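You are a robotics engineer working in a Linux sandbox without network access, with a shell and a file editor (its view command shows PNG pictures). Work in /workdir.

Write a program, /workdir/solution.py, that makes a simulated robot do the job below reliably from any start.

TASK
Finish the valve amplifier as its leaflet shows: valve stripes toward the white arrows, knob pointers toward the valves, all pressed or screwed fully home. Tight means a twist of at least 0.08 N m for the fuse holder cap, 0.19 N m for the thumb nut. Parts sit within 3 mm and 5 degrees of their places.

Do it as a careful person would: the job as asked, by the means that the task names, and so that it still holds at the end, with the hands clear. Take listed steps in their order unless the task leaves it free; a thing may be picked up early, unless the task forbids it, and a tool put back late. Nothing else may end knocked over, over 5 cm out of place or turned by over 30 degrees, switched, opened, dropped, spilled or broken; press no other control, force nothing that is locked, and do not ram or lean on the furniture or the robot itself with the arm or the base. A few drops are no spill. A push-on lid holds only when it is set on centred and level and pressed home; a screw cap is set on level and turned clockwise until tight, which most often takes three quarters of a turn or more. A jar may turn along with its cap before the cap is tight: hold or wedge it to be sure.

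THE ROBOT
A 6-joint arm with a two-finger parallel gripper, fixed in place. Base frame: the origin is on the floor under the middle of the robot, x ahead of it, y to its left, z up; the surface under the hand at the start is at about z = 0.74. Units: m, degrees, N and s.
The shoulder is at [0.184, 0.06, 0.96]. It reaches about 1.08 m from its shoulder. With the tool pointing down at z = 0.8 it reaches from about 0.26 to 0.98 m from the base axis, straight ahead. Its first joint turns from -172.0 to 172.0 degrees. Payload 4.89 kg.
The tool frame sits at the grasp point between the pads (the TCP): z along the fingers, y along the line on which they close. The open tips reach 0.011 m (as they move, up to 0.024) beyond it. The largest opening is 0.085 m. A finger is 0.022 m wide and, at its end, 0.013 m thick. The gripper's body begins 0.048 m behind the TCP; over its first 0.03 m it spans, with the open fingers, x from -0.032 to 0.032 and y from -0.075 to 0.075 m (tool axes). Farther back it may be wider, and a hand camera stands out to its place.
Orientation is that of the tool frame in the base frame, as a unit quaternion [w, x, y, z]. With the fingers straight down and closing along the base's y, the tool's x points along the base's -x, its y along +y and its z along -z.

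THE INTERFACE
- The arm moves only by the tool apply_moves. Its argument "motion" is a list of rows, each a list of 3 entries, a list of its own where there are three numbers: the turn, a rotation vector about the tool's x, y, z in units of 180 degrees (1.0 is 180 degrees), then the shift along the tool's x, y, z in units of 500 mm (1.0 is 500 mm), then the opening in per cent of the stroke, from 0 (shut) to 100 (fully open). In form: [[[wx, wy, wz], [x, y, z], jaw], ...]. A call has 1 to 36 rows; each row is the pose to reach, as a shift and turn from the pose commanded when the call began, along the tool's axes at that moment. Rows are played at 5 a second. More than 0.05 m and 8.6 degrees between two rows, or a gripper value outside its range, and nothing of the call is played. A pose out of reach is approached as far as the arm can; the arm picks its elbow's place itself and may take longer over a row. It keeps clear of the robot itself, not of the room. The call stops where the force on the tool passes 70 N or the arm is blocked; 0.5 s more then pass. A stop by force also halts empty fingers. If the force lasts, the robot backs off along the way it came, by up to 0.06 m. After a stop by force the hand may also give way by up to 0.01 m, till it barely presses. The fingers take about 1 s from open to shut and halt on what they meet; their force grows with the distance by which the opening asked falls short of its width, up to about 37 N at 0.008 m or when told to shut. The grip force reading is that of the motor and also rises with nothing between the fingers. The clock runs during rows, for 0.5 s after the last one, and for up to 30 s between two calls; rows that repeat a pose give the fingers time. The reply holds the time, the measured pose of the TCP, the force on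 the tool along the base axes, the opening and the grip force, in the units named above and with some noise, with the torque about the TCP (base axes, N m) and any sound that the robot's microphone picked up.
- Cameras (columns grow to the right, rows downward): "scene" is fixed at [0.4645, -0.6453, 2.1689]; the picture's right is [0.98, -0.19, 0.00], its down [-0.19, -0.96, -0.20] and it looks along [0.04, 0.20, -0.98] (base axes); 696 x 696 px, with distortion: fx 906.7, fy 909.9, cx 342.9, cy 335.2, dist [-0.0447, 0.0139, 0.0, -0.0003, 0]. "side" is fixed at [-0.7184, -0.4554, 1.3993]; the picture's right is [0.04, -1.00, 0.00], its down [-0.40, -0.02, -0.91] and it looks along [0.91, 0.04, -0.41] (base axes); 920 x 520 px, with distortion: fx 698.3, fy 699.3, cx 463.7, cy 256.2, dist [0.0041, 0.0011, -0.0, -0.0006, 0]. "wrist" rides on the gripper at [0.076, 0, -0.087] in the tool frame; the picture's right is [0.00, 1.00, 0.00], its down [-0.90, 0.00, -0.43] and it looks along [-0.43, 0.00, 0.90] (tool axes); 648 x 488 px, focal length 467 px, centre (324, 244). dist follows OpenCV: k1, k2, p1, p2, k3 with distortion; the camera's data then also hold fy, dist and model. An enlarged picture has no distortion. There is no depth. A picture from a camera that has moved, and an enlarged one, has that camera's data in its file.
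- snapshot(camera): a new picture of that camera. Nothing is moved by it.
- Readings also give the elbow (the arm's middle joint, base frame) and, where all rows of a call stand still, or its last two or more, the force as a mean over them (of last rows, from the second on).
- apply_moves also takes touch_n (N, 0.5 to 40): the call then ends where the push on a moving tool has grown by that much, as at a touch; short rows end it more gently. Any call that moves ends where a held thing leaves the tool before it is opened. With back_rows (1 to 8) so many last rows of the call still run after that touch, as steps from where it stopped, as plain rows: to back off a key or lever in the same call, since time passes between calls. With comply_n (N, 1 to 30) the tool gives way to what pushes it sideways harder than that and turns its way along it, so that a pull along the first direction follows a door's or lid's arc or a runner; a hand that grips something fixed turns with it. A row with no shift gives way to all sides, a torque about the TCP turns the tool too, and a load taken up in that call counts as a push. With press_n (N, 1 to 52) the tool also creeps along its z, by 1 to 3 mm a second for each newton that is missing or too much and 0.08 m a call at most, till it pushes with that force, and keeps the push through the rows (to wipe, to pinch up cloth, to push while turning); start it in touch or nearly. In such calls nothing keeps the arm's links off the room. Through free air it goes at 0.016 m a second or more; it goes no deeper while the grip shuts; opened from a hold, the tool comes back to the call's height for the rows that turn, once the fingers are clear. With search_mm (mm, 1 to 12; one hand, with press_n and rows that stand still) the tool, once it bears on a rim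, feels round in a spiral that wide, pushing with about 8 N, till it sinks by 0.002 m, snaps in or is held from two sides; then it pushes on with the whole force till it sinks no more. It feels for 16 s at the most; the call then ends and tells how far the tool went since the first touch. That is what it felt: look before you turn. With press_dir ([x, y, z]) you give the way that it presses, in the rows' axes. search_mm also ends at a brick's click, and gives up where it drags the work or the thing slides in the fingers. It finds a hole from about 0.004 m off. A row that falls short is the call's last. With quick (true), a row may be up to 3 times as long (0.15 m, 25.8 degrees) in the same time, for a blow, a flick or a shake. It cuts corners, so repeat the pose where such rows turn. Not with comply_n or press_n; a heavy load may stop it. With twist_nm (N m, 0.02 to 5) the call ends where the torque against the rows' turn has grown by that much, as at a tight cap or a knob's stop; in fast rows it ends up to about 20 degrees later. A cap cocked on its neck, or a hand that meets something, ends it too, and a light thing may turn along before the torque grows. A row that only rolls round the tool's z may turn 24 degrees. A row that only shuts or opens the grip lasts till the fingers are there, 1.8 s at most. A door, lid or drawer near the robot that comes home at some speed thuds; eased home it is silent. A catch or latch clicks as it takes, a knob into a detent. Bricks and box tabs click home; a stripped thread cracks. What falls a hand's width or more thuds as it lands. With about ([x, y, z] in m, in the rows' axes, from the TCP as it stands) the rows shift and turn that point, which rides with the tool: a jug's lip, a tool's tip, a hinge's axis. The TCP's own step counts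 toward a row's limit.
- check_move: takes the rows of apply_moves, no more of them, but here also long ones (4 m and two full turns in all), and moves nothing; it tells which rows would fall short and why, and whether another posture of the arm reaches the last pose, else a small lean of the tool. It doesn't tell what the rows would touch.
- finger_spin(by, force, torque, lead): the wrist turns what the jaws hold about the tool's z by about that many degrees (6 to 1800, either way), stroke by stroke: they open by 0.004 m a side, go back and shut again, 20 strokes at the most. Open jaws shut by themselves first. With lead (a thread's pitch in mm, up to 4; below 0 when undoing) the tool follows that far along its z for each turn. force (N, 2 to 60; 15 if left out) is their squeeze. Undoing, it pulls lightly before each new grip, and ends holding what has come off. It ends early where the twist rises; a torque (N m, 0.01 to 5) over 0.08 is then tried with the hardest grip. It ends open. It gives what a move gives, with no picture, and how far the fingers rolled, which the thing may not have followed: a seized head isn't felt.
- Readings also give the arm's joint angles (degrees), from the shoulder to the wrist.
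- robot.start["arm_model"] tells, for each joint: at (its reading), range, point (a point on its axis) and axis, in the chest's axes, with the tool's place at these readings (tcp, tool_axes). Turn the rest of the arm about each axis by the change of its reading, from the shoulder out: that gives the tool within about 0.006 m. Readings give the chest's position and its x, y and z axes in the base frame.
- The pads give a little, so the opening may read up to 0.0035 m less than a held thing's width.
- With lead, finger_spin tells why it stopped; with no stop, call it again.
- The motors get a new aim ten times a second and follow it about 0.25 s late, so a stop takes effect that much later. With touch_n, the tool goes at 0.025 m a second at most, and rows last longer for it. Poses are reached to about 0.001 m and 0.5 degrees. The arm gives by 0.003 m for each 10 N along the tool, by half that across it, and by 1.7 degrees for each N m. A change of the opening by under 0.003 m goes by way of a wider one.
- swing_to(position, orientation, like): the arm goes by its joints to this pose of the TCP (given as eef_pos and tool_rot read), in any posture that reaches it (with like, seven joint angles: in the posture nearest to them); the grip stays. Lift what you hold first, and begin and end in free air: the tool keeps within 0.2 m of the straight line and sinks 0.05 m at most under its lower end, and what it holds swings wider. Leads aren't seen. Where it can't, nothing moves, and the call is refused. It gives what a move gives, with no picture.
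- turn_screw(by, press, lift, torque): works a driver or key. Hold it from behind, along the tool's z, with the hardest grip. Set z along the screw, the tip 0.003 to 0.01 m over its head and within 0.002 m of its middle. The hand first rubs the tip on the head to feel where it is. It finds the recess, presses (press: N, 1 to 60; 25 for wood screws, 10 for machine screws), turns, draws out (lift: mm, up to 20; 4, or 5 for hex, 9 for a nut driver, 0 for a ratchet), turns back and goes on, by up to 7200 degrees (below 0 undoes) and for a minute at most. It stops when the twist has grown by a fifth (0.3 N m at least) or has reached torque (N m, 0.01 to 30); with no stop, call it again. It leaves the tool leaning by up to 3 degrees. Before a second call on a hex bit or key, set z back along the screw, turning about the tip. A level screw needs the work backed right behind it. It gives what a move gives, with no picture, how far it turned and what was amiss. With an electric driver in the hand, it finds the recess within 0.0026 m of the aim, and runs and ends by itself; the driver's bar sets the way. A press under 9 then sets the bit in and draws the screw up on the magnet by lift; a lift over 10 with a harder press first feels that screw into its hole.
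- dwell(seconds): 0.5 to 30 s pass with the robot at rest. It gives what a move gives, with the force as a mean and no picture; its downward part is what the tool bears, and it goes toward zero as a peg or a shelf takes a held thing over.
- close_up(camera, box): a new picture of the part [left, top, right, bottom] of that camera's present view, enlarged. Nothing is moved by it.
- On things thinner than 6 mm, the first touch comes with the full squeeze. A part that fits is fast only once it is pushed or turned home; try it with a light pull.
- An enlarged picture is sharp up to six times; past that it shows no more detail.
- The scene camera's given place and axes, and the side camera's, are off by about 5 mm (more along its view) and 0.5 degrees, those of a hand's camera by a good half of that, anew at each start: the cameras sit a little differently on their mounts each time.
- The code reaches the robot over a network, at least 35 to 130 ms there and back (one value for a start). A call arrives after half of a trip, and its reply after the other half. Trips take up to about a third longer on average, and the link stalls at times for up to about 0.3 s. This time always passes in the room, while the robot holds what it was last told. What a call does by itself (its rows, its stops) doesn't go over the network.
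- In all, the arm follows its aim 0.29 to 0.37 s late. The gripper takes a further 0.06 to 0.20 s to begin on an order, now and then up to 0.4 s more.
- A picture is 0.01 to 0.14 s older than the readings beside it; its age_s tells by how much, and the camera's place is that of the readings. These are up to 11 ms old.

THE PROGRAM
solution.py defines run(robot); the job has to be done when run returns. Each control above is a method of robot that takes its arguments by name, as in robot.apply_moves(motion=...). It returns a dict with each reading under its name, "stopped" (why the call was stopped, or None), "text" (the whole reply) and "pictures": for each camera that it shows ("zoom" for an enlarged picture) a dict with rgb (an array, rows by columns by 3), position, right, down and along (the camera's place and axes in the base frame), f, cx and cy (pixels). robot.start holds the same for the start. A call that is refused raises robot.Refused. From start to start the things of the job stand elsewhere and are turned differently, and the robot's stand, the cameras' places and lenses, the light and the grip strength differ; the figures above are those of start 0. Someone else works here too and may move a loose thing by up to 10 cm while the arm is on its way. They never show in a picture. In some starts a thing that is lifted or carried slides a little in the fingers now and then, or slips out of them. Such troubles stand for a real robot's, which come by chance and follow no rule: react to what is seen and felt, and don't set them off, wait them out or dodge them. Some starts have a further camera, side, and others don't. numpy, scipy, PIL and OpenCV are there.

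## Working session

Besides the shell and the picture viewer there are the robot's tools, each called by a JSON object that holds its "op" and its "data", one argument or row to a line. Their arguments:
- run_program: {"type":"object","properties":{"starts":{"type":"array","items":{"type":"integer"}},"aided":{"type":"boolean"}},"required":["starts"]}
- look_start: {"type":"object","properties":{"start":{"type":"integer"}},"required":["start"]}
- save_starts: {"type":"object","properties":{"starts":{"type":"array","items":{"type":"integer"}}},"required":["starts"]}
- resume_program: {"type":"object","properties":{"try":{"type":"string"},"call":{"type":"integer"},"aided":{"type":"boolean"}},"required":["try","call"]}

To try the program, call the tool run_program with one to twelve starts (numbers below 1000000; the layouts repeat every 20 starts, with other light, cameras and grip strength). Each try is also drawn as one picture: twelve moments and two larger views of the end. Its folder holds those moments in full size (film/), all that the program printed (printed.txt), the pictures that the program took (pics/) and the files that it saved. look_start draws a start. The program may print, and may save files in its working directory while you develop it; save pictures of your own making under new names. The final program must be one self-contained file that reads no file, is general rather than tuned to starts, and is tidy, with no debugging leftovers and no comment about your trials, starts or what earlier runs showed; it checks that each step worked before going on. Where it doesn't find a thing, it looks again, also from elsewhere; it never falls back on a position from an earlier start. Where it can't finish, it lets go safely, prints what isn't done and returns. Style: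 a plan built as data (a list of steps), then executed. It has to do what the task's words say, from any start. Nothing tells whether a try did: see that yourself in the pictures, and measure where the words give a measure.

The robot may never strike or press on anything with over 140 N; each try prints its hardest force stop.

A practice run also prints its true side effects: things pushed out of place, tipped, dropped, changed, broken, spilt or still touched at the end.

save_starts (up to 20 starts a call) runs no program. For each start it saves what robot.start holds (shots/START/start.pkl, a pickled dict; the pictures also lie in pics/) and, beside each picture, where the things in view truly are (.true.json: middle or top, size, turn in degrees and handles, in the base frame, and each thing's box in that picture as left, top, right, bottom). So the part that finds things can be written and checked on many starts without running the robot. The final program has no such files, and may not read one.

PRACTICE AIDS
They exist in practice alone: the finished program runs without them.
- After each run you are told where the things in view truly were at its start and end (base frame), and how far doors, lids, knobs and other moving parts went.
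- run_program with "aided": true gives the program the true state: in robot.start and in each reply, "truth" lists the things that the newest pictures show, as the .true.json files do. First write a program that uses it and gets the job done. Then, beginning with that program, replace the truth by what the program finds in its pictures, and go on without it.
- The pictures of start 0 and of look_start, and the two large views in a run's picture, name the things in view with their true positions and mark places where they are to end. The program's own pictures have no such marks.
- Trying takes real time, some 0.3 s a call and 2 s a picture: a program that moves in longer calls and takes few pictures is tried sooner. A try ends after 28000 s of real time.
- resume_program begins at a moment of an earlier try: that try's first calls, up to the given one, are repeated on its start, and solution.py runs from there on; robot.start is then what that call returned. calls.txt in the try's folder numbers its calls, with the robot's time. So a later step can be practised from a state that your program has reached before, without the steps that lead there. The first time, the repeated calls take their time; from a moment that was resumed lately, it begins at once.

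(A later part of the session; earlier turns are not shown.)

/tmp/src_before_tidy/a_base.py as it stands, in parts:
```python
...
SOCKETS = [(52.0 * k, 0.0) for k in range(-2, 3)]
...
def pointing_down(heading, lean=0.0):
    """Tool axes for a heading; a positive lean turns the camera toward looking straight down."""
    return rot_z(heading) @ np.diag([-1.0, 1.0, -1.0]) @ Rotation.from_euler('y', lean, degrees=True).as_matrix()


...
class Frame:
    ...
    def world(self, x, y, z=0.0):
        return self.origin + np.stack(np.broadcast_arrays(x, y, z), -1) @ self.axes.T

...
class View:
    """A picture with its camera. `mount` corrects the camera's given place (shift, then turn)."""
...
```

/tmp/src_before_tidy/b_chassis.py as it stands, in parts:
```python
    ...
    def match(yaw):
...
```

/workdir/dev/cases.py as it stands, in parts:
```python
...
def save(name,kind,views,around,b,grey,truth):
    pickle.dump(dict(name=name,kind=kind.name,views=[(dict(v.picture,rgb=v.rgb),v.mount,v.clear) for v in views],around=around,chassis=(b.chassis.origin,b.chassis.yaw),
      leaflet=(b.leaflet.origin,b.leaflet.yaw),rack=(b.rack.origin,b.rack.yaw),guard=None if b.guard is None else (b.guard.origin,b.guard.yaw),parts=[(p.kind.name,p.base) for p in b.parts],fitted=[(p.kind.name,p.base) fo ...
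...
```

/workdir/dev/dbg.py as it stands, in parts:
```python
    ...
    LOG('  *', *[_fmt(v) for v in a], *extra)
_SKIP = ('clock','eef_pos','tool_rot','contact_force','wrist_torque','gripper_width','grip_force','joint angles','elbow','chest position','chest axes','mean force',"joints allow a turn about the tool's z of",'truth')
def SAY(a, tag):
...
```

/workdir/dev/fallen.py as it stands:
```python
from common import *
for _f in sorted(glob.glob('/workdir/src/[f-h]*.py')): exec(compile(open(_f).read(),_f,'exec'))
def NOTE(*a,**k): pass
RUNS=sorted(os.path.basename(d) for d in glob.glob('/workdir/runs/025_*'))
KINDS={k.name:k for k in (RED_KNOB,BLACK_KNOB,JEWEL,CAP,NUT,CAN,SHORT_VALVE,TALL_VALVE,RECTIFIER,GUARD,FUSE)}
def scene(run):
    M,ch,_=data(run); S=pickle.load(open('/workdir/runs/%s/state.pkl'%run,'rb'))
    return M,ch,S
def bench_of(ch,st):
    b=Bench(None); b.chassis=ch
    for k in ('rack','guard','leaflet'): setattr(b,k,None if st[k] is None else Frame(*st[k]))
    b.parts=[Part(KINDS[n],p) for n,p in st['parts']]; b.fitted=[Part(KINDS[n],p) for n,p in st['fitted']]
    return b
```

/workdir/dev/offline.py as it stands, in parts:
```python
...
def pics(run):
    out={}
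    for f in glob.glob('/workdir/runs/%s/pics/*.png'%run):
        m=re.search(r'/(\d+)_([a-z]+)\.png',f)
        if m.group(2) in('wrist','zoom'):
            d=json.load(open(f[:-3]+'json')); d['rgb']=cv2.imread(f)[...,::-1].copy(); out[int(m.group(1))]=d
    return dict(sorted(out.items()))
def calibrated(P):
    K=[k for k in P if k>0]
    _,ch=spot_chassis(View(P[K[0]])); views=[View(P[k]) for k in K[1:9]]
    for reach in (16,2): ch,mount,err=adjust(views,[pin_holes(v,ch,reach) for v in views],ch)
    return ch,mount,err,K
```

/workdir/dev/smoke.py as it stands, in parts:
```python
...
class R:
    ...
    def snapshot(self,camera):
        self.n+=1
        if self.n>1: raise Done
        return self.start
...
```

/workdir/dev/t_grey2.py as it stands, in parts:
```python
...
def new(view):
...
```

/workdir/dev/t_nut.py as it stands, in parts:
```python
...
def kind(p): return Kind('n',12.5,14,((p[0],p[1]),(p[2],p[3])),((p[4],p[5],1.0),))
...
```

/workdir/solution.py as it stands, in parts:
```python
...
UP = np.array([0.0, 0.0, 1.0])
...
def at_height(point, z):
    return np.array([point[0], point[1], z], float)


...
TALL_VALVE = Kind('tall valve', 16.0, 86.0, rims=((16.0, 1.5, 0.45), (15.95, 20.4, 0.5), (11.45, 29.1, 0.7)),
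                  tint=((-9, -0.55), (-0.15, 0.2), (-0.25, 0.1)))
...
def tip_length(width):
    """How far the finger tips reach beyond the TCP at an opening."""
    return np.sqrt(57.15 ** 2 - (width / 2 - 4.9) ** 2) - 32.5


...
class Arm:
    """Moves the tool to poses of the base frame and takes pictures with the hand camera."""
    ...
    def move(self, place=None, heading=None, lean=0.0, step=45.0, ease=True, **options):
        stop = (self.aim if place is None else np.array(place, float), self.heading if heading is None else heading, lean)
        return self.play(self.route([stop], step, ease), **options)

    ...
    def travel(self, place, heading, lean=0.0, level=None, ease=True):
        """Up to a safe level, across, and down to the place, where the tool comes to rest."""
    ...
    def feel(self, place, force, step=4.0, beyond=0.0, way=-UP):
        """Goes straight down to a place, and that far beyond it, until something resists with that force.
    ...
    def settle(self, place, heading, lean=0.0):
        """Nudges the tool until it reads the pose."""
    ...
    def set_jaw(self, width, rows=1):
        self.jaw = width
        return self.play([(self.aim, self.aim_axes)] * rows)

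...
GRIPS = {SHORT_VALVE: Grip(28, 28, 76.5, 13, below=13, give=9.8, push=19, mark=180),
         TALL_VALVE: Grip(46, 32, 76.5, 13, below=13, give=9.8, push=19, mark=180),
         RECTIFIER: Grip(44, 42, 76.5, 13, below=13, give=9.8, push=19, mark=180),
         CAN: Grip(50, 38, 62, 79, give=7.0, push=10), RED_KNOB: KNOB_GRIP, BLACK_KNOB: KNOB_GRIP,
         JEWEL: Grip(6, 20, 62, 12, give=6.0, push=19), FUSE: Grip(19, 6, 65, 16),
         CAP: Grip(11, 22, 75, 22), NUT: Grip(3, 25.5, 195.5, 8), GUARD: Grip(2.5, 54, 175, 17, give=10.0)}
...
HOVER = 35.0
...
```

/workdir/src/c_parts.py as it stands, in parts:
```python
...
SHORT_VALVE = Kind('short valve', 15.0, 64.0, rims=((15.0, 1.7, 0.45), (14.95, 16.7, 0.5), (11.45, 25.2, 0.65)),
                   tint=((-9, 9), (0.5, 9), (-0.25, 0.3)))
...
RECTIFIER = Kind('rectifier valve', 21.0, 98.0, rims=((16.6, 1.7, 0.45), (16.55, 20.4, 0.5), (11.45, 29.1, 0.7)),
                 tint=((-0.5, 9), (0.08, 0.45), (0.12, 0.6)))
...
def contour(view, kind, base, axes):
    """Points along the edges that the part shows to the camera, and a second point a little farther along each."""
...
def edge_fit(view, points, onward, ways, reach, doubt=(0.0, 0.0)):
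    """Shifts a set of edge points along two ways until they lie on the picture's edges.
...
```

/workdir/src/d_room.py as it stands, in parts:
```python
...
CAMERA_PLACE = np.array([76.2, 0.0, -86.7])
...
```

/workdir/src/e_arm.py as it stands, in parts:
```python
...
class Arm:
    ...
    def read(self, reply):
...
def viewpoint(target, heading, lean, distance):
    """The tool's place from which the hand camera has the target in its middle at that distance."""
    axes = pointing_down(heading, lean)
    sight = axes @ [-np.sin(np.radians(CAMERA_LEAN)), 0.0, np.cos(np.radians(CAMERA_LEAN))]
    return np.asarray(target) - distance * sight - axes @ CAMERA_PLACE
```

View /tmp/m.png

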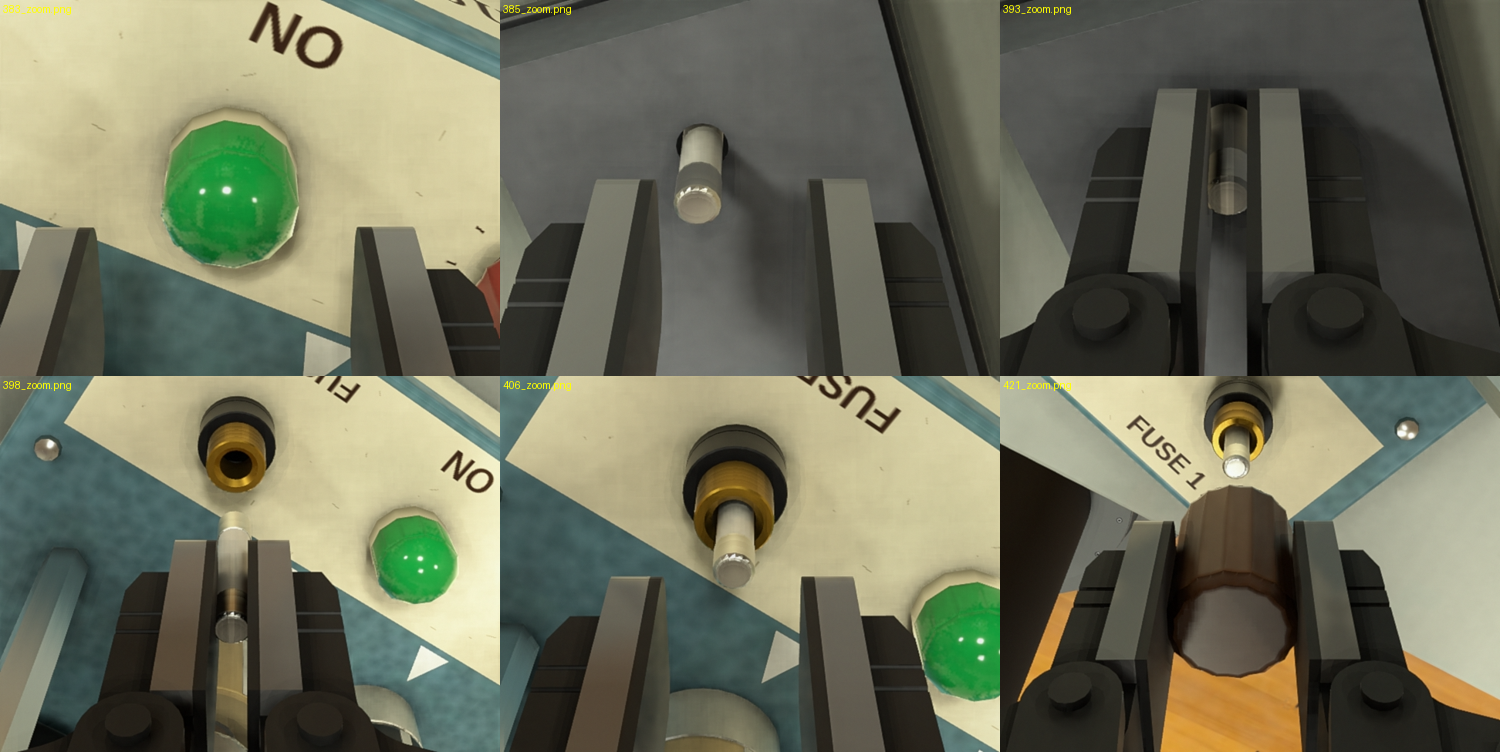

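```bash
cd /workdir && grep -h "\* gap .*valve" runs/0[12]*/log.txt | grep truth | head -5; grep -h "\* gap .*valve" runs/0[12]*/log.txt | grep truth | sed 's/.*gap \(.*valve\).*top \([-0-9.]*\).*/\1 \2/' | sort | uniq -c | sort -k2,3 -k4n | head -80; cat dev/offline.py
```

```text
  * gap short valve 0.58 [ 0.2 -0.1 -1.6] 0.01 -121.24 | truth [-0.4  0.5] top 0.8 yaw -143.0 tilt 0
  * gap tall valve 0.61 [0.7 0.3 4. ] 0.67 2.59 | truth [-0.  -1.8] top -3.8 yaw -145.0 tilt 2
  * gap tall valve 0.56 [0.6 0.3 5.3] 0.70 2.65 | truth [ 1.1 -1.8] top -5.1 yaw -145.0 tilt 3
  * gap tall valve 0.57 [0.8 0.4 4.6] 0.68 2.92 | truth [ 0.9 -1.8] top -4.4 yaw -144.0 tilt 3
  * gap rectifier valve 0.46 [ 1.  -0.5 -0.5] 0.02 -12.56 | truth [-0.4  0.2] top 0.7 yaw -142.0 tilt 1
      2 rectifier valve -4.9
      1 rectifier valve -4.5
      1 rectifier valve -0.8
      2 rectifier valve -0.7
      2 rectifier valve -0.6
      1 rectifier valve -0.5
      3 rectifier valve -0.4
      3 rectifier valve -0.3
      7 rectifier valve -0.2
      1 rectifier valve -0.1
      3 rectifier valve 0.0
      4 rectifier valve 0.1
      3 rectifier valve 0.2
      4 rectifier valve 0.3
      2 rectifier valve 0.4
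      1 rectifier valve 0.5
      5 rectifier valve 0.6
      3 rectifier valve 0.7
      1 rectifier valve 0.8
      1 rectifier valve 0.9
      2 rectifier valve 1.3
      1 rectifier valve 1.4
      1 rectifier valve 1.6
      1 rectifier valve 1.8
      1 short valve -0.6
      3 short valve -0.5
      2 short valve -0.4
     10 short valve -0.3
      4 short valve -0.2
      6 short valve -0.1
      4 short valve 0.0
      5 short valve -0.0
      9 short valve 0.1
     13 short valve 0.2
     18 short valve 0.3
     12 short valve 0.4
     12 short valve 0.5
      2 short valve 0.6
      7 short valve 0.7
      2 short valve 0.8
      2 short valve 0.9
      1 short valve 1.0
      1 short valve 2.3
      1 short valve 2.4
      1 tall valve -5.1
      1 tall valve -4.4
      1 tall valve -4.0
      1 tall valve -3.8
      1 tall valve -3.6
      1 tall valve -2.9
      4 tall valve -0.6
      4 tall valve -0.5
      5 tall valve -0.3
      5 tall valve -0.2
      7 tall valve -0.1
      3 tall valve -0.0
      3 tall valve 0.0
      8 tall valve 0.1
     11 tall valve 0.2
     10 tall valve 0.3
      7 tall valve 0.4
     12 tall valve 0.5
     11 tall valve 0.6
      4 tall valve 0.7
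      8 tall valve 0.8
      3 tall valve 0.9
      1 tall valve 1.3
      1 tall valve 1.8
from fallen import *
import re
def pics(run):
    out={}
    for f in glob.glob('/workdir/runs/%s/pics/*.png'%run):
        m=re.search(r'/(\d+)_([a-z]+)\.png',f)
        if m.group(2) in('wrist','zoom'):
            d=json.load(open(f[:-3]+'json')); d['rgb']=cv2.imread(f)[...,::-1].copy(); out[int(m.group(1))]=d
    return dict(sorted(out.items()))
def calibrated(P):
    K=[k for k in P if k>0]
    _,ch=spot_chassis(View(P[K[0]])); views=[View(P[k]) for k in K[1:9]]
    for reach in (16,2): ch,mount,err=adjust(views,[pin_holes(v,ch,reach) for v in views],ch)
    return ch,mount,err,K
```

```bash
cd /workdir && python3 - <<'EOF'
from PIL import Image,ImageDraw
P=['runs/033_start223/pics/%s.png'%n for n in ('120_zoom','133_zoom','159_zoom')]
im=Image.new('RGB',(1800,452))
for i,p in enumerate(P):
    t=Image.open(p).convert('RGB').resize((600,452)); ImageDraw.Draw(t).text((3,3),p[-12:],fill='yellow'); im.paste(t,(600*i,0))
im.save('/tmp/m.png')
EOF
sed -n 92,150p runs/033_start223/calls.txt | tr '\n' ';'
```

```text
92 206.8 s close_up;93 208.9 s apply_moves;94 212.4 s apply_moves;95 212.5 s snapshot;96 215.7 s apply_moves;97 215.8 s close_up;98 219.3 s apply_moves;99 221.9 s apply_moves;100 223.4 s apply_moves;101 241.0 s apply_moves;102 244.1 s apply_moves;103 246.9 s apply_moves;104 247.9 s apply_moves;105 249.5 s apply_moves;106 253.0 s apply_moves;107 255.8 s apply_moves;108 255.9 s close_up;109 259.5 s apply_moves;110 259.6 s close_up;111 265.3 s apply_moves;112 265.4 s close_up;113 266.4 s apply_moves;114 267.4 s apply_moves;115 270.9 s apply_moves;116 272.5 s apply_moves;117 272.6 s close_up;118 274.6 s apply_moves;119 278.8 s apply_moves;120 278.9 s snapshot;121 282.1 s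 apply_moves;122 282.2 s close_up;123 285.7 s apply_moves;124 288.9 s apply_moves;125 290.4 s apply_moves;126 294.9 s apply_moves;127 295.9 s apply_moves;128 297.3 s apply_moves;129 300.8 s apply_moves;130 303.8 s apply_moves;131 303.9 s close_up;132 307.5 s apply_moves;133 307.6 s close_up;134 313.5 s apply_moves;135 313.6 s close_up;136 314.6 s apply_moves;137 318.9 s apply_moves;138 320.5 s apply_moves;139 320.6 s close_up;140 322.6 s apply_moves;141 324.6 s apply_moves;142 326.4 s apply_moves;143 328.0 s apply_moves;144 330.3 s apply_moves;145 333.5 s apply_moves;146 333.6 s snapshot;147 337.0 s apply_moves;148 337.1 s snapshot;149 340.2 s apply_moves;150 340.3 s snapshot;
```

View /tmp/m.png

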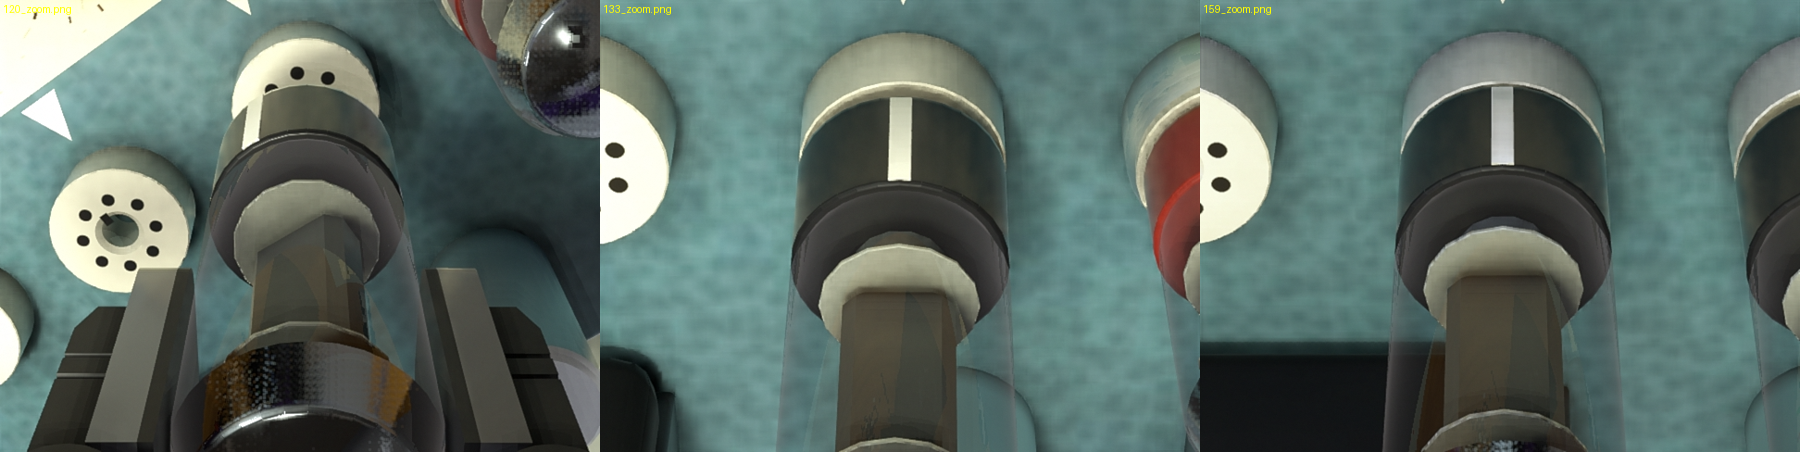

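```bash
cd /workdir && cat > dev/x_pull.py <<'EOF'

def FORCE(kind): return False
def run(robot):
    arm = Arm(robot)
    def show(tag):
        r = robot.snapshot(camera='wrist')
        T = [t for t in r['truth'] if 'tall' in t['name'] and t['centre'][2] > 0.83]
        print(tag, [(np.round(t['centre'], 4), t.get('tilt'), t.get('turn')) for t in T], 'tcp', arm.place.round(1), 'F', arm.reply['contact_force'], 'heard', arm.heard)
        return T
    print(robot.start.get('text'))
    T = show('start'); print(T)
    c = 1000 * np.array(T[0]['centre']); base = at_height(c, 740 + 76.5); kind = TALL_VALVE; grip = GRIPS[kind]
    heading = arm.heading
    arm.jaw = grip.opening
    arm.travel(base + UP * (kind.height + HOVER), heading, 0.0, 740 + 245)
    arm.settle(base + UP * (kind.height + HOVER), heading)
    arm.feel(base + UP * grip.height, 6.0); arm.set_jaw(0.0, rows=2); show('held')
    for force in (3.0, 6.0):
        left = arm.feel(arm.aim + UP * 6, force, 1.0, way=UP); print('pull', force, 'left', left); show('pulled')
        arm.move(base + UP * grip.height)
    arm.set_jaw(grip.opening, rows=2); arm.move(base + UP * (kind.height + 45), step=10.0); show('let go')
    top = base + UP * (kind.height + tip_length(0.0))
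    arm.set_jaw(0.0); arm.feel(top, 27, 1.0, beyond=12.0); show('pressing'); arm.move(top + UP * 30, step=5.0); arm.set_jaw(85.0); show('pressed')
EOF
cat src/*.py | grep -v '^ *NOTE(' > solution.py; cat dev/x_pull.py >> solution.py; python3 -m py_compile solution.py
```

```text
(no output)
```

{"op": "resume_program", "data": {
  "try": "033_start223",
  "call": 108,
  "aided": true
}}

```text
start 223: the program ran to its end; ended at 299 s after 28 calls; force stops 0; side effects: none; picture: runs/034_start223/film.png
truly, at the start (base frame, m): amplifier chassis middle [0.539, -0.305, 0.841], turned -97.0 degrees; fuse middle [0.48, -0.045, 0.76], turned -93.0 degrees; valve guard middle [0.549, 0.069, 0.747], turned -4.0 degrees; short preamp valve middle [0.532, -0.048, 0.785], turned -78.0 degrees; valve shield can middle [0.581, -0.643, 0.782], turned -94.0 degrees; short preamp valve middle [0.644, -0.053, 0.785], turned -113.0 degrees; valve shield can middle [0.695, -0.551, 0.782], turned -117.0 degrees; tall power valve middle [0.588, -0.05, 0.796], turned -118.0 degrees; tall power valve middle [0.756, -0.059, 0.796], turned -83.0 degrees; bulbous rectifier valve middle [0.7, -0.056, 0.802], turned -63.0 degrees; pointer knob middle [0.522, -0.631, 0.749], turned -57.0 degrees; pointer knob middle [0.394, -0.524, 0.749], turned -93.0 degrees; pointer knob middle [0.44, -0.591, 0.749], turned -103.0 degrees; pointer knob middle [0.414, -0.659, 0.749], turned -52.0 degrees; lamp jewel middle [0.507, -0.566, 0.75], turned -63.0 degrees; fuse holder cap middle [0.521, -0.688, 0.755], turned -109.0 degrees
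truly, at the end (base frame, m): amplifier chassis middle [0.539, -0.305, 0.841], turned -97.0 degrees; fuse middle [0.48, -0.045, 0.76], turned -93.0 degrees; valve guard middle [0.549, 0.069, 0.747], turned -4.0 degrees; short preamp valve middle [0.547, -0.201, 0.842], turned -97.0 degrees; valve shield can middle [0.581, -0.643, 0.782], turned -94.0 degrees; short preamp valve middle [0.541, -0.252, 0.842], turned -97.0 degrees; valve shield can middle [0.695, -0.551, 0.782], turned -117.0 degrees; tall power valve middle [0.535, -0.305, 0.853], turned -97.0 degrees; tall power valve middle [0.756, -0.059, 0.796], turned -83.0 degrees; bulbous rectifier valve middle [0.7, -0.056, 0.802], turned -63.0 degrees; pointer knob middle [0.522, -0.631, 0.749], turned -57.0 degrees; pointer knob middle [0.394, -0.524, 0.749], turned -93.0 degrees; pointer knob middle [0.44, -0.591, 0.749], turned -103.0 degrees; pointer knob middle [0.414, -0.659, 0.749], turned -52.0 degrees; lamp jewel middle [0.507, -0.566, 0.75], turned -63.0 degrees; fuse holder cap middle [0.521, -0.688, 0.755], turned -109.0 degrees
4.78 times; it has an f, cx and cy of its own
start [(array([ 0.535, -0.306,  0.854]), 3, None)] tcp [ 430.  -293.4 1000.7] F [-0.3, 0.4, -0.9] heard 
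[{'name': 'tall power valve', 'centre': [0.535, -0.306, 0.854], 'size': [0.032, 0.032, 0.099], 'yaw': -97.0, 'tilt': 3, 'foot_top_z': [0.803, 0.904]}]
held [(array([ 0.535, -0.305,  0.854]), 2, None)] tcp [ 534.7 -305.5  885.5] F [0.3, 1.0, 0.8] heard 
pull 3.0 left 6.461684776681409
pulled [(array([ 0.536, -0.305,  0.854]), 2, None)] tcp [ 535.2 -305.6  885.6] F [0.6, 0.9, -0.6] heard 
pull 6.0 left 6.461684776681409
pulled [(array([ 0.536, -0.305,  0.854]), 2, None)] tcp [ 535.  -305.4  885.6] F [-0.9, 3.9, -0.6] heard 
let go [(array([ 0.535, -0.305,  0.854]), 2, None)] tcp [ 534.3 -307.6  947. ] F [0.0, 0.0, -0.4] heard 
pressing [(array([ 0.535, -0.305,  0.853]), 2, None)] tcp [ 535.1 -307.8  926.3] F [0.3, 0.2, 1.0] heard 
pressed [(array([ 0.535, -0.305,  0.853]), 2, None)] tcp [ 534.8 -305.5  957.1] F [0.3, -0.8, 0.6] heard
```

```bash
cd /workdir && cat > solution.py <<'EOF'
def run(robot):
    s = robot.start
    print({k: s[k] for k in ('eef_pos', 'tool_rot', 'contact_force', 'wrist_torque', 'gripper_width')})
    print([l for l in s.get('text', '').splitlines() if not l.split(':')[0] in s])
    r = robot.snapshot(camera='wrist')
    print([t for t in r['truth'] if 'tall' in t['name'] and t['centre'][2] > 0.83])
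EOF
cd dev && cat > t_gap.py <<'EOF'
from offline import *
import sys
for s in range(212,224):
    P=pics('033_start%d'%s); ch,mount,err,K=calibrated(P); out=[]
    for kind,spot in zip((SHORT_VALVE,SHORT_VALVE,TALL_VALVE,TALL_VALVE,RECTIFIER),SOCKETS):
        base=ch.world(*spot,76.5); want=viewpoint(base,ch.yaw+90,-12,320)
        axes=pointing_down(ch.yaw+90,-12); cam=want+axes@CAMERA_PLACE
        ks=[k for k in P if P[k]['f']>900 and np.linalg.norm((1000*np.array(P[k]['position'])-cam)[:2])<12 and np.dot(P[k]['right'],axes[:,1])>0.99]
        for k in ks:
            v=View(P[k],mount); sc,sh=edge_fit(v,*contour(v,kind,base,np.eye(3)),np.array([-ch.axes[:,0],UP]),(2.5,14.0),(0,0.005))
            out.append('%d:%.2f %+.1f'%(k,sc,sh[2]))
    print(s,out)
EOF
python3 t_gap.py
```

```text
212 ['82:0.63 -0.8', '109:0.63 -0.9', '137:0.67 -1.0', '174:0.67 -1.0', '200:0.54 -0.3']
213 ['78:0.66 -0.6', '109:0.69 -0.4', '145:0.71 -1.0', '172:0.71 -0.6', '198:0.57 -0.3']
214 ['72:0.65 -0.7', '98:0.65 -1.0', '126:0.69 -0.2', '154:0.70 -0.2', '180:0.55 -1.1']
215 ['73:0.65 -0.8', '105:0.65 -0.6', '132:0.70 -0.9', '161:0.70 -0.9', '191:0.56 -0.6']
216 ['77:0.65 -0.8', '107:0.65 -0.7', '137:0.70 -0.3', '166:0.70 -0.8', '196:0.55 -0.5']
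217 ['71:0.65 -0.6', '97:0.65 -0.5', '126:0.71 -0.4', '159:0.70 -0.7', '187:0.56 +0.1']
218 ['72:0.66 -0.8', '100:0.64 +0.0', '130:0.71 -0.7', '162:0.70 -0.6', '191:0.56 +0.5']
219 ['83:0.66 -0.2', '112:0.66 -0.3', '142:0.71 -0.7', '170:0.71 -0.8', '195:0.57 -0.6']
220 ['74:0.65 -0.7', '104:0.64 -0.8', '130:0.69 -0.6', '158:0.69 -1.2', '187:0.56 -0.4']
221 ['83:0.64 -0.8', '115:0.64 -0.9', '151:0.69 -0.9', '181:0.68 -1.0', '211:0.54 -0.6']
222 ['72:0.64 -0.6', '100:0.65 -0.7', '129:0.68 -0.7', '160:0.69 -0.9', '195:0.55 -0.9']
223 ['73:0.66 -0.4', '103:0.68 -0.5', '133:0.61 +2.7', '159:0.71 -0.5', '315:0.56 -0.2']
```

{"op": "resume_program", "data": {
  "try": "033_start223",
  "call": 101,
  "aided": true
}}

```text
start 223: the program ran to its end; ended at 241 s after 1 calls; force stops 0; side effects: amp valve2 is still touched; picture: runs/035_start223/film.png
truly, at the start (base frame, m): amplifier chassis middle [0.539, -0.305, 0.841], turned -97.0 degrees; fuse middle [0.48, -0.045, 0.76], turned -93.0 degrees; valve guard middle [0.549, 0.069, 0.747], turned -4.0 degrees; short preamp valve middle [0.532, -0.048, 0.785], turned -78.0 degrees; valve shield can middle [0.581, -0.643, 0.782], turned -94.0 degrees; short preamp valve middle [0.644, -0.053, 0.785], turned -113.0 degrees; valve shield can middle [0.695, -0.551, 0.782], turned -117.0 degrees; tall power valve middle [0.588, -0.05, 0.796], turned -118.0 degrees; tall power valve middle [0.756, -0.059, 0.796], turned -83.0 degrees; bulbous rectifier valve middle [0.7, -0.056, 0.802], turned -63.0 degrees; pointer knob middle [0.522, -0.631, 0.749], turned -57.0 degrees; pointer knob middle [0.394, -0.524, 0.749], turned -93.0 degrees; pointer knob middle [0.44, -0.591, 0.749], turned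 -103.0 degrees; pointer knob middle [0.414, -0.659, 0.749], turned -52.0 degrees; lamp jewel middle [0.507, -0.566, 0.75], turned -63.0 degrees; fuse holder cap middle [0.521, -0.688, 0.755], turned -109.0 degrees
truly, at the end (base frame, m): amplifier chassis middle [0.539, -0.305, 0.841], turned -97.0 degrees; fuse middle [0.48, -0.045, 0.76], turned -93.0 degrees; valve guard middle [0.549, 0.069, 0.747], turned -4.0 degrees; short preamp valve middle [0.547, -0.201, 0.842], turned -97.0 degrees; valve shield can middle [0.581, -0.643, 0.782], turned -94.0 degrees; short preamp valve middle [0.541, -0.252, 0.842], turned -97.0 degrees; valve shield can middle [0.695, -0.551, 0.782], turned -117.0 degrees; tall power valve middle [0.537, -0.308, 0.855], turned -97.0 degrees; tall power valve middle [0.756, -0.059, 0.796], turned -83.0 degrees; bulbous rectifier valve middle [0.7, -0.056, 0.802], turned -63.0 degrees; pointer knob middle [0.522, -0.631, 0.749], turned -57.0 degrees; pointer knob middle [0.394, -0.524, 0.749], turned -93.0 degrees; pointer knob middle [0.44, -0.591, 0.749], turned -103.0 degrees; pointer knob middle [0.414, -0.659, 0.749], turned -52.0 degrees; lamp jewel middle [0.507, -0.566, 0.75], turned -63.0 degrees; fuse holder cap middle [0.521, -0.688, 0.755], turned -109.0 degrees
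{'eef_pos': [0.5379, -0.3095, 0.8906], 'tool_rot': [0.005, 0.355, 0.935, 0.004], 'contact_force': [2.2, 1.7, 6.4], 'wrist_torque': [0.09, -0.21, -0.07], 'gripper_width': 0.0316}
[]
[{'name': 'tall power valve', 'centre': [0.537, -0.308, 0.855], 'size': [0.032, 0.032, 0.099], 'yaw': -97.0, 'tilt': 6, 'foot_top_z': [0.803, 0.906]}]
```

{"op": "resume_program", "data": {
  "try": "033_start223",
  "call": 103,
  "aided": true
}}

```text
start 223: the program ran to its end; ended at 246 s after 1 calls; force stops 0; side effects: amp valve2 is still touched; picture: runs/036_start223/film.png
truly, at the start (base frame, m): amplifier chassis middle [0.539, -0.305, 0.841], turned -97.0 degrees; fuse middle [0.48, -0.045, 0.76], turned -93.0 degrees; valve guard middle [0.549, 0.069, 0.747], turned -4.0 degrees; short preamp valve middle [0.532, -0.048, 0.785], turned -78.0 degrees; valve shield can middle [0.581, -0.643, 0.782], turned -94.0 degrees; short preamp valve middle [0.644, -0.053, 0.785], turned -113.0 degrees; valve shield can middle [0.695, -0.551, 0.782], turned -117.0 degrees; tall power valve middle [0.588, -0.05, 0.796], turned -118.0 degrees; tall power valve middle [0.756, -0.059, 0.796], turned -83.0 degrees; bulbous rectifier valve middle [0.7, -0.056, 0.802], turned -63.0 degrees; pointer knob middle [0.522, -0.631, 0.749], turned -57.0 degrees; pointer knob middle [0.394, -0.524, 0.749], turned -93.0 degrees; pointer knob middle [0.44, -0.591, 0.749], turned -103.0 degrees; pointer knob middle [0.414, -0.659, 0.749], turned -52.0 degrees; lamp jewel middle [0.507, -0.566, 0.75], turned -63.0 degrees; fuse holder cap middle [0.521, -0.688, 0.755], turned -109.0 degrees
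truly, at the end (base frame, m): amplifier chassis middle [0.539, -0.305, 0.841], turned -97.0 degrees; fuse middle [0.48, -0.045, 0.76], turned -93.0 degrees; valve guard middle [0.549, 0.069, 0.747], turned -4.0 degrees; short preamp valve middle [0.547, -0.201, 0.842], turned -97.0 degrees; valve shield can middle [0.581, -0.643, 0.782], turned -94.0 degrees; short preamp valve middle [0.541, -0.252, 0.842], turned -97.0 degrees; valve shield can middle [0.695, -0.551, 0.782], turned -117.0 degrees; tall power valve middle [0.536, -0.307, 0.854], turned -97.0 degrees; tall power valve middle [0.756, -0.059, 0.796], turned -83.0 degrees; bulbous rectifier valve middle [0.7, -0.056, 0.802], turned -63.0 degrees; pointer knob middle [0.522, -0.631, 0.749], turned -57.0 degrees; pointer knob middle [0.394, -0.524, 0.749], turned -93.0 degrees; pointer knob middle [0.44, -0.591, 0.749], turned -103.0 degrees; pointer knob middle [0.414, -0.659, 0.749], turned -52.0 degrees; lamp jewel middle [0.507, -0.566, 0.75], turned -63.0 degrees; fuse holder cap middle [0.521, -0.688, 0.755], turned -109.0 degrees
{'eef_pos': [0.5375, -0.3089, 0.8894], 'tool_rot': [0.002, 0.357, 0.934, 0.005], 'contact_force': [2.2, 1.2, 0.8], 'wrist_torque': [-0.03, -0.26, 0.03], 'gripper_width': 0.0311}
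[]
[{'name': 'tall power valve', 'centre': [0.536, -0.307, 0.854], 'size': [0.032, 0.032, 0.099], 'yaw': -97.0, 'tilt': 5, 'foot_top_z': [0.802, 0.905]}]
```

```bash
cd /workdir && python3 - <<'EOF'
import glob,re
for f in sorted(glob.glob('runs/0*/log.txt')):
    if int(f[5:8])<14: continue
    L=open(f).read().split('\n')
    for i,l in enumerate(L):
        if l.startswith('  * searched'):
            prev=[x for x in L[max(0,i-8):i] if x.startswith('  * lowered')]
            nxt=[x for x in L[i+1:i+40] if x.startswith('  * gap') or x.startswith('  * !!') or x.startswith('  * pushed') or x.startswith('  * lowered') or x.startswith('  * seated')][:2]
            print(f[5:-8],'|',prev[-1][12:50] if prev else '', '|',l[13:75],'|',' || '.join(x[4:120] for x in nxt))
EOF
echo; grep -h "\* gap " runs/0{1[4-9],2*}_*/log.txt | python3 -c "
import sys,re,collections,numpy as np
D=collections.defaultdict(list)
for l in sys.stdin:
    m=re.match(r'\s+\* gap (.*?) (\d\.\d+) \[(.*?)\]',l)
    if m: D[m.group(1)].append(float(m.group(3).split()[2]))
for k,v in D.items(): print(k,len(v),np.percentile(v,[0,5,50,95,100]).round(1),sorted(v)[-6:])
"
```

```text
016_start0 | short valve 11.83  | [3.5 0.1 4.1]  | pushed short valve [-0.1 -0.5 -1. ] heard: snap  || gap short valve 0.58 [ 0.2 -0.1 -1.6] 0.01 -121.24 | truth [-0.4  0.5] top 0.8 yaw -143.0 tilt 0
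016_start0 | tall valve 11.30  | [-0.1  0.2  4.2]  | pushed tall valve [-0.4  0.  -0.4] heard: snap  || gap tall valve 0.61 [0.7 0.3 4. ] 0.67 2.59 | truth [-0.  -1.8] top -3.8 yaw -145.0 tilt 2
016_start0 | shield can 9.41  | [ 3.1 -1.  -0.7] heard: snap  | gap shield can 0.56 [-0.4  0.6  0.8] 0.00 None | truth [ 0.2 -0.2] top -1.1 yaw -46.0 tilt 0 || lowered red knob 11.57 
016_start0 | red knob 11.57  | [ 2.6 -1.7 -0.2] heard: snap  | gap red knob 0.59 [ 0.5  0.2 -0.3] 0.88 -0.68 | truth [-0.1  0.3] top -0.5 yaw -148.0 tilt 0
016_start0 | fuse 17.77  | [-1.8 -1.6  1. ]  | gap fuse 0.51 [ 0.3  0.8 -7.8] 0.00 None | truth [-0.5 -0.8] top 7.5 yaw -97.0 tilt 0 || lowered fuse holder cap 6.85 
016_start0 | fuse holder cap 6.85  | [-2.5  1.8  0.2]  | 
016_start0 | thumb nut 7.27  | [-3.  -0.8 -0.2]  | 
016_start0 | thumb nut 6.66  | [ 0.2 -1.8 -0.9]  | 
016_start1 | short valve 10.66  | [5.7 0.5 3.6]  | pushed short valve [ 0.1 -0.1 -0. ] heard: snap  || gap short valve 0.61 [ 0.2 -0.  -0.5] 0.18 0.12 | truth [ 0.7 -0.3] top 1.0 yaw -129.0 tilt 0
016_start1 | tall valve 8.61  | [-5.7 -1.9  3.4]  | pushed tall valve [0.4 0.2 0. ] heard: snap  || gap tall valve 0.65 [-0.9 -1.1 -0.4] 0.89 -2.07 | truth [-0.1 -0.3] top 0.9 yaw -128.0 tilt 2
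016_start1 | rectifier valve 11.96  | [-2.5 -0.4  4.2]  | pushed rectifier valve [-0.4 -0.4 -0.8] heard: snap  || gap rectifier valve 0.48 [-0.   0.  -1.1] 0.00 -13.09 | truth [1.  0.5] top 0.6 yaw -125.0 tilt 1
016_start1 | shield can 10.09  | [-0.1  2.8  0.2] heard: snap  | gap shield can 0.58 [ 0.4 -0.3 -0. ] 0.00 None | truth [-0.5 -0. ] top -0.0 yaw -56.0 tilt 0
016_start1 | red knob 11.56  | [0.  3.3 0.1] heard: snap  | gap red knob 0.63 [-0.3 -0.2 -0.3] 1.22 -0.91 | truth [0.1 0.3] top -0.3 yaw -129.0 tilt 0 || lowered black knob 11.03 
016_start1 | black knob 11.03  | [-1.8 -1.9 -1. ] heard: snap  | gap black knob 0.67 [-0.1 -0.2 -0.4] 1.24 0.63 | truth [-0.1  0.3] top -0.1 yaw -128.0 tilt 0 || lowered lamp jewel 7.29 
016_start1 | fuse 16.69  | [ 0.1  3.  -0.7]  | gap fuse 0.46 [-0.  -0.4 -0.8] 0.00 None | truth [0.  0.2] top 0.8 yaw -102.0 tilt 0 || lowered fuse holder cap 7.38 
016_start1 | fuse holder cap 7.38  | [3.  1.1 0.7]  | 
016_start1 | thumb nut 7.33  | [ 2.3  2.2 -0.2]  | 
016_start1 | thumb nut 7.77  | [-1.3  2.4 -0.2]  | 
016_start10 | rectifier valve 8.07  | [-3.1 -2.   0.4]  | pushed rectifier valve [ 0.6 -0.1 -1.7] heard: snap  || gap rectifier valve 0.40 [-0.3  0.1  6.2] 0.29 -4.09 | truth [-0.3 -2.1] top -4.5 yaw -138.0 tilt 3
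016_start10 | red knob 9.59  | [ 0.1  0.4 -0.1] heard: snap  | gap red knob 0.63 [ 0.2  0.1 -0.4] 1.13 0.19 | truth [0.4 0.4] top 0.1 yaw -137.0 tilt 0 || lowered black knob -0.45 heard: snap 
016_start4 | tall valve 8.72  | [ 0.9 -3.7  0.2]  | pushed tall valve [ 0.8 -0.1 -3.9] heard: snap  || gap tall valve 0.61 [-0.3 -0.3  3.9] 0.88 10.09 | truth [ 0.7 -1.4] top -3.6 yaw -124.0 tilt 2
016_start4 | rectifier valve 8.06  | [-0.4  3.  -0.5]  | pushed rectifier valve [-0.2 -2.2 -4.6] heard: snap  || gap rectifier valve 0.48 [-0.  0. -1.] 0.30 -0.21 | truth [ 0.1 -0.3] top 0.3 yaw -136.0 tilt 0
016_start4 | red knob 9.94  | [ 0.1 -0.8 -0.3] heard: snap  | gap red knob 0.60 [-0.  -0.  -0.2] 1.16 0.45 | truth [-0.4  0.2] top -0.6 yaw -135.0 tilt 0 || lowered black knob -0.01 heard: snap 
017_start23 | shield can 8.72  | [-0.4  0.3 -0.6] heard: snap  | gap shield can 0.48 [-0.   0.  -0.2] 0.00 None | truth [-0.8  0.2] top 0.5 yaw -27.0 tilt 0 || lowered shield can -0.36 heard: snap 
017_start25 | thumb nut 10.00  | [-1.6  5.8  9.9]  | lowered thumb nut 9.60  || !! the thumb nut did not go in
017_start25 | thumb nut 9.60  | [-0.6  5.5  9.4]  | !! the thumb nut did not go in
017_start25 | thumb nut 10.27  | [-1.4  4.7 10.1]  | lowered thumb nut 9.87  || !! the thumb nut did not go in
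017_start25 | thumb nut 9.87  | [-1.2  5.9  9.7]  | !! the thumb nut did not go in
017_start25 | thumb nut 10.21  | [ 5.6  0.9 10. ]  | lowered thumb nut 10.01  || !! the thumb nut did not go in
017_start25 | thumb nut 10.01  | [ 0.5 -4.2  9.9]  | !! the thumb nut did not go in
017_start25 | thumb nut 11.00  | [ 4.8  2.4 10.5]  | lowered thumb nut 10.60  || !! the thumb nut did not go in
017_start25 | thumb nut 10.60  | [-6.2 -3.3 10.8]  | !! the thumb nut did not go in
017_start25 | thumb nut 10.25  | [ 5.4  2.1 10. ]  | lowered thumb nut 9.95  || !! the thumb nut did not go in
017_start25 | thumb nut 9.95  | [ 0.7  0.5 10. ]  | !! the thumb nut did not go in
017_start25 | thumb nut 10.22  | [-2.   4.8  9.8]  | lowered thumb nut 9.92  || !! the thumb nut did not go in
017_start25 | thumb nut 9.92  | [-1.7  6.9  9.8]  | !! the thumb nut did not go in
019_start0 | shield can 8.96  | [0.1 0.5 0.2] heard: snap  | gap shield can 0.60 [-0.2  0.1 -0.2] 0.00 None | truth [ 0.4 -0.1] top -0.1 yaw 176.0 tilt 0 || lowered red knob -0.83 heard: snap 
019_start2 | shield can 10.07  | [0.5 0.5 0.2] heard: snap  | gap shield can 0.61 [ 0.1 -0.1 -0.3] 0.00 None | truth [-0.2 -0.1] top 0.5 yaw 171.0 tilt 0 || lowered red knob -0.69 heard: snap 
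019_start2 | fuse 15.50  | [-0.  0. -0.]  | gap fuse 0.43 [-0.2 -0.3  0.2] 0.00 None | truth [0.9 0.8] top -0.0 yaw -99.0 tilt 0 || lowered fuse holder cap 0.91 
020_start43 | fuse holder cap 5.09  | [-1.2 -0.5 -0.2]  | 
020_start43 | valve guard 15.60  | [ 0.6 -2.2 -0.4]  | lowered thumb nut 0.23 
020_start49 | shield can 8.72  | [-0.6  0.1  0. ] heard: snap  | gap shield can 0.56 [-0.5  0.5  0. ] 0.00 None | truth [-0.6 -0.6] top -0.2 yaw -61.0 tilt 0 || lowered shield can -0.59 heard: snap 
020_start49 | thumb nut 4.55  | [-1.1  0.4 -2.6]  | 
020_start50 | black knob 10.41  | [ 0.2 -0.4 -0.4] heard: snap  | gap black knob 0.64 [-0.4 -0.2 -0.2] 1.22 0.05 | truth [ 0.2 -0. ] top -0.2 yaw -138.0 tilt 0 || lowered red knob 0.78 
020_start52 | valve guard 15.30  | [ 1.8  1.1 -0.1]  | lowered thumb nut 0.89 
021_start2 | black knob 19.81  | [ 3.8  0.6 12. ]  | lowered black knob 12.11  || pushed black knob [0.1 0.  2.5] 
021_start2 | black knob 12.11  | [10.1  3.8  2.7]  | pushed black knob [0.1 0.  2.5]  || gap black knob 0.22 [-3.  -1.  -3.5] 0.09 -74.13
021_start2 | red knob 15.81  | [-3.4 -2.   9.5]  | pushed red knob [-0.1  0.1  9.5]  || gap red knob 0.23 [ 2.2  2.2 -2.3] 0.01 33.52
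021_start3 | tall valve 16.02  | [-2.9 -2.3 11.3]  | lowered tall valve 11.32  || pushed tall valve [ 0.4 -0.3  1.1] 
021_start3 | tall valve 11.32  | [3.9 1.2 1.1]  | pushed tall valve [ 0.4 -0.3  1.1]  || gap tall valve 0.26 [-0.  -0.1 -2.3] 0.02 61.66
021_start3 | tall valve 16.59  | [-1.9 -2.8  4.4]  | pushed tall valve [ 1.1 -0.3 -0.5] heard: snap  || gap tall valve 0.64 [-0.1 -0.7 -0.4] 1.02 -1.25 | truth [-0.6  0. ] top 0.8 yaw -97.0 tilt 1
021_start3 | shield can 18.94  | [ 0.2 -0.3 -0.4] heard: snap  | gap shield can 0.38 [-0.1 -0.1  0.5] 0.00 None | truth [0.5 0.2] top -0.7 yaw -143.0 tilt 0 || lowered red knob -0.31 heard: snap 
021_start4 | red knob 17.81  | [-10.3   2.5  11.4]  | lowered red knob 11.41  || pushed red knob [ 0.5  0.3 -3.5] 
021_start4 | red knob 11.41  | [-6.3  0.3 -2.5]  | pushed red knob [ 0.5  0.3 -3.5]  || gap red knob 0.33 [  0.5  -1.  -10.5] 0.65 -151.30
021_start5 | lamp jewel 34.18  | [-8.3  2.8 27. ]  | lowered lamp jewel 26.78  || pushed lamp jewel [ 0.2 -0.1  2.8] 
021_start5 | lamp jewel 26.78  | [-3.4  1.3  5.3]  | pushed lamp jewel [ 0.2 -0.1  2.8]  || gap lamp jewel 0.24 [0.4 0.8 3.3] 0.00 None
022_start10 | fuse holder cap 6.42  | [0.6 0.1 0.4]  | 
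022_start11 | short valve 11.92  | [2.8 5.4 6.8]  | pushed short valve [-0.2 -1.   3.9] heard: snap  || gap short valve 0.60 [ 1.1  0.9 -0.7] 0.91 5.14 | truth [-0.3 -0.3] top 2.4 yaw -137.0 tilt 3
022_start13 | fuse 15.13  | [-0.7 -1.6 -0.1]  | gap fuse 0.42 [-0.2 -0.3 -0.1] 0.00 None | truth [-0.4 -0.3] top -0.1 yaw -104.0 tilt 0 || lowered fuse holder cap 5.76 
022_start13 | fuse holder cap 5.76  | [-0.8  0.1  0.2]  | 
022_start7 | shield can 9.14  | [ 0.6  1.1 -0.5] heard: snap  | gap shield can 0.61 [-0.4  0.6 -0.2] 0.00 None | truth [-0.1 -0.3] top 0.1 yaw -43.0 tilt 0 || !! no shield can was found
024_start7 | shield can 10.17  | [-0.2  0.7  0.5] heard: snap  | gap shield can 0.59 [-0.3  0.1 -0.4] 0.00 None | truth [0.3 0.7] top 0.4 yaw 173.0 tilt 0 || lowered red knob -0.91 heard: snap 
028_start121 | rectifier valve 15.30  | [-2.2  4.4  5.6]  | 
028_start123 | short valve 11.82  | [-3.2 -0.6  5. ]  | pushed short valve [0.9 0.1 2.3] heard: snap  || gap short valve 0.65 [ 0.1  0.7 -0.9] 1.11 1.17 | truth [-0.4  0. ] top 0.2 yaw -97.0 tilt 1
028_start123 | shield can 8.58  | [-0.4  0.7 -0.6] heard: snap  | gap shield can 0.52 [-0.7  0.1  0.2] 0.00 None | truth [-0.1  0. ] top -0.3 yaw -26.0 tilt 0 || lowered shield can 0.30 heard: snap 
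028_start126 | fuse 15.03  | [-1.8  1.  -0.4]  | gap fuse 0.45 [0.  0.  0.4] 0.00 None | truth [0.5 0.5] top -0.7 yaw -106.0 tilt 0 || lowered fuse holder cap 0.73 
028_start128 | fuse 14.60  | [ 0.6 -0.2 -0.9]  | gap fuse 0.39 [-0.  -0.1 -0.3] 0.00 None | truth [-0.4  0.3] top 0.5 yaw -101.0 tilt 0 || lowered fuse holder cap 0.70 
028_start129 | short valve 9.90  | [-2.4 -1.1  5.5]  | pushed short valve [-0.1  0.   1.6] heard: snap  || gap short valve 0.65 [-0.3 -0.3 -0.3] 0.97 -1.42 | truth [-0.3 -0.1] top -0.3 yaw -135.0 tilt 1
030_start121 | rectifier valve 13.59  | [ 1.5 -2.4  0.7]  | 
030_start122 | thumb nut 5.56  | [ 0.1 -0.2 -3.2]  | 
030_start132 | short valve 10.40  | [-2.6 -0.4  2.1]  | pushed short valve [ 0.8 -0.1 -0.6] heard: snap  || gap short valve 0.63 [-0.3 -0.2 -1.3] 0.98 2.39 | truth [0.3 0.9] top 1.9 yaw -148.0 tilt 1
030_start132 | lamp jewel 6.09  | [ 0.5  0.2 -0. ] heard: snap  | gap lamp jewel 0.65 [-0.3 -0.4  0.1] 0.00 None | truth [0.9 0.2] top -0.0 yaw -158.0 tilt 0 || lowered fuse -0.24 

short valve 115 [-1.6 -1.2 -0.7  0.1  1.1] [0.2, 0.3, 0.3, 0.4, 0.4, 1.1]
tall valve 114 [-2.3 -1.2 -0.8  2.2  5.3] [3.9, 4.0, 4.2, 4.6, 5.3, 5.3]
rectifier valve 55 [-1.5 -1.1 -0.5  2.6  6.6] [0.1, 0.3, 1.0, 6.2, 6.6, 6.6]
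shield can 99 [-1.1 -0.6  0.2  1.   1.5] [1.0, 1.1, 1.1, 1.2, 1.2, 1.5]
red knob 99 [-10.5  -1.1  -0.4   0.5   0.9] [0.5, 0.5, 0.6, 0.7, 0.7, 0.9]
black knob 99 [-3.5 -0.9 -0.4  0.2  0.8] [0.2, 0.3, 0.3, 0.5, 0.6, 0.8]
lamp jewel 51 [-0.8 -0.6  0.1  1.4  3.3] [0.7, 0.8, 1.1, 1.6, 1.9, 3.3]
fuse 49 [-8.6 -4.9  0.   1.4  1.5] [0.9, 1.0, 1.4, 1.4, 1.4, 1.5]
fuse holder cap 47 [-0.8 -0.5 -0.1  1.   1.2] [0.8, 0.9, 1.0, 1.0, 1.1, 1.2]
thumb nut 81 [-0.6 -0.6  0.1  0.9  1.6] [0.9, 0.9, 0.9, 1.0, 1.4, 1.6]
```

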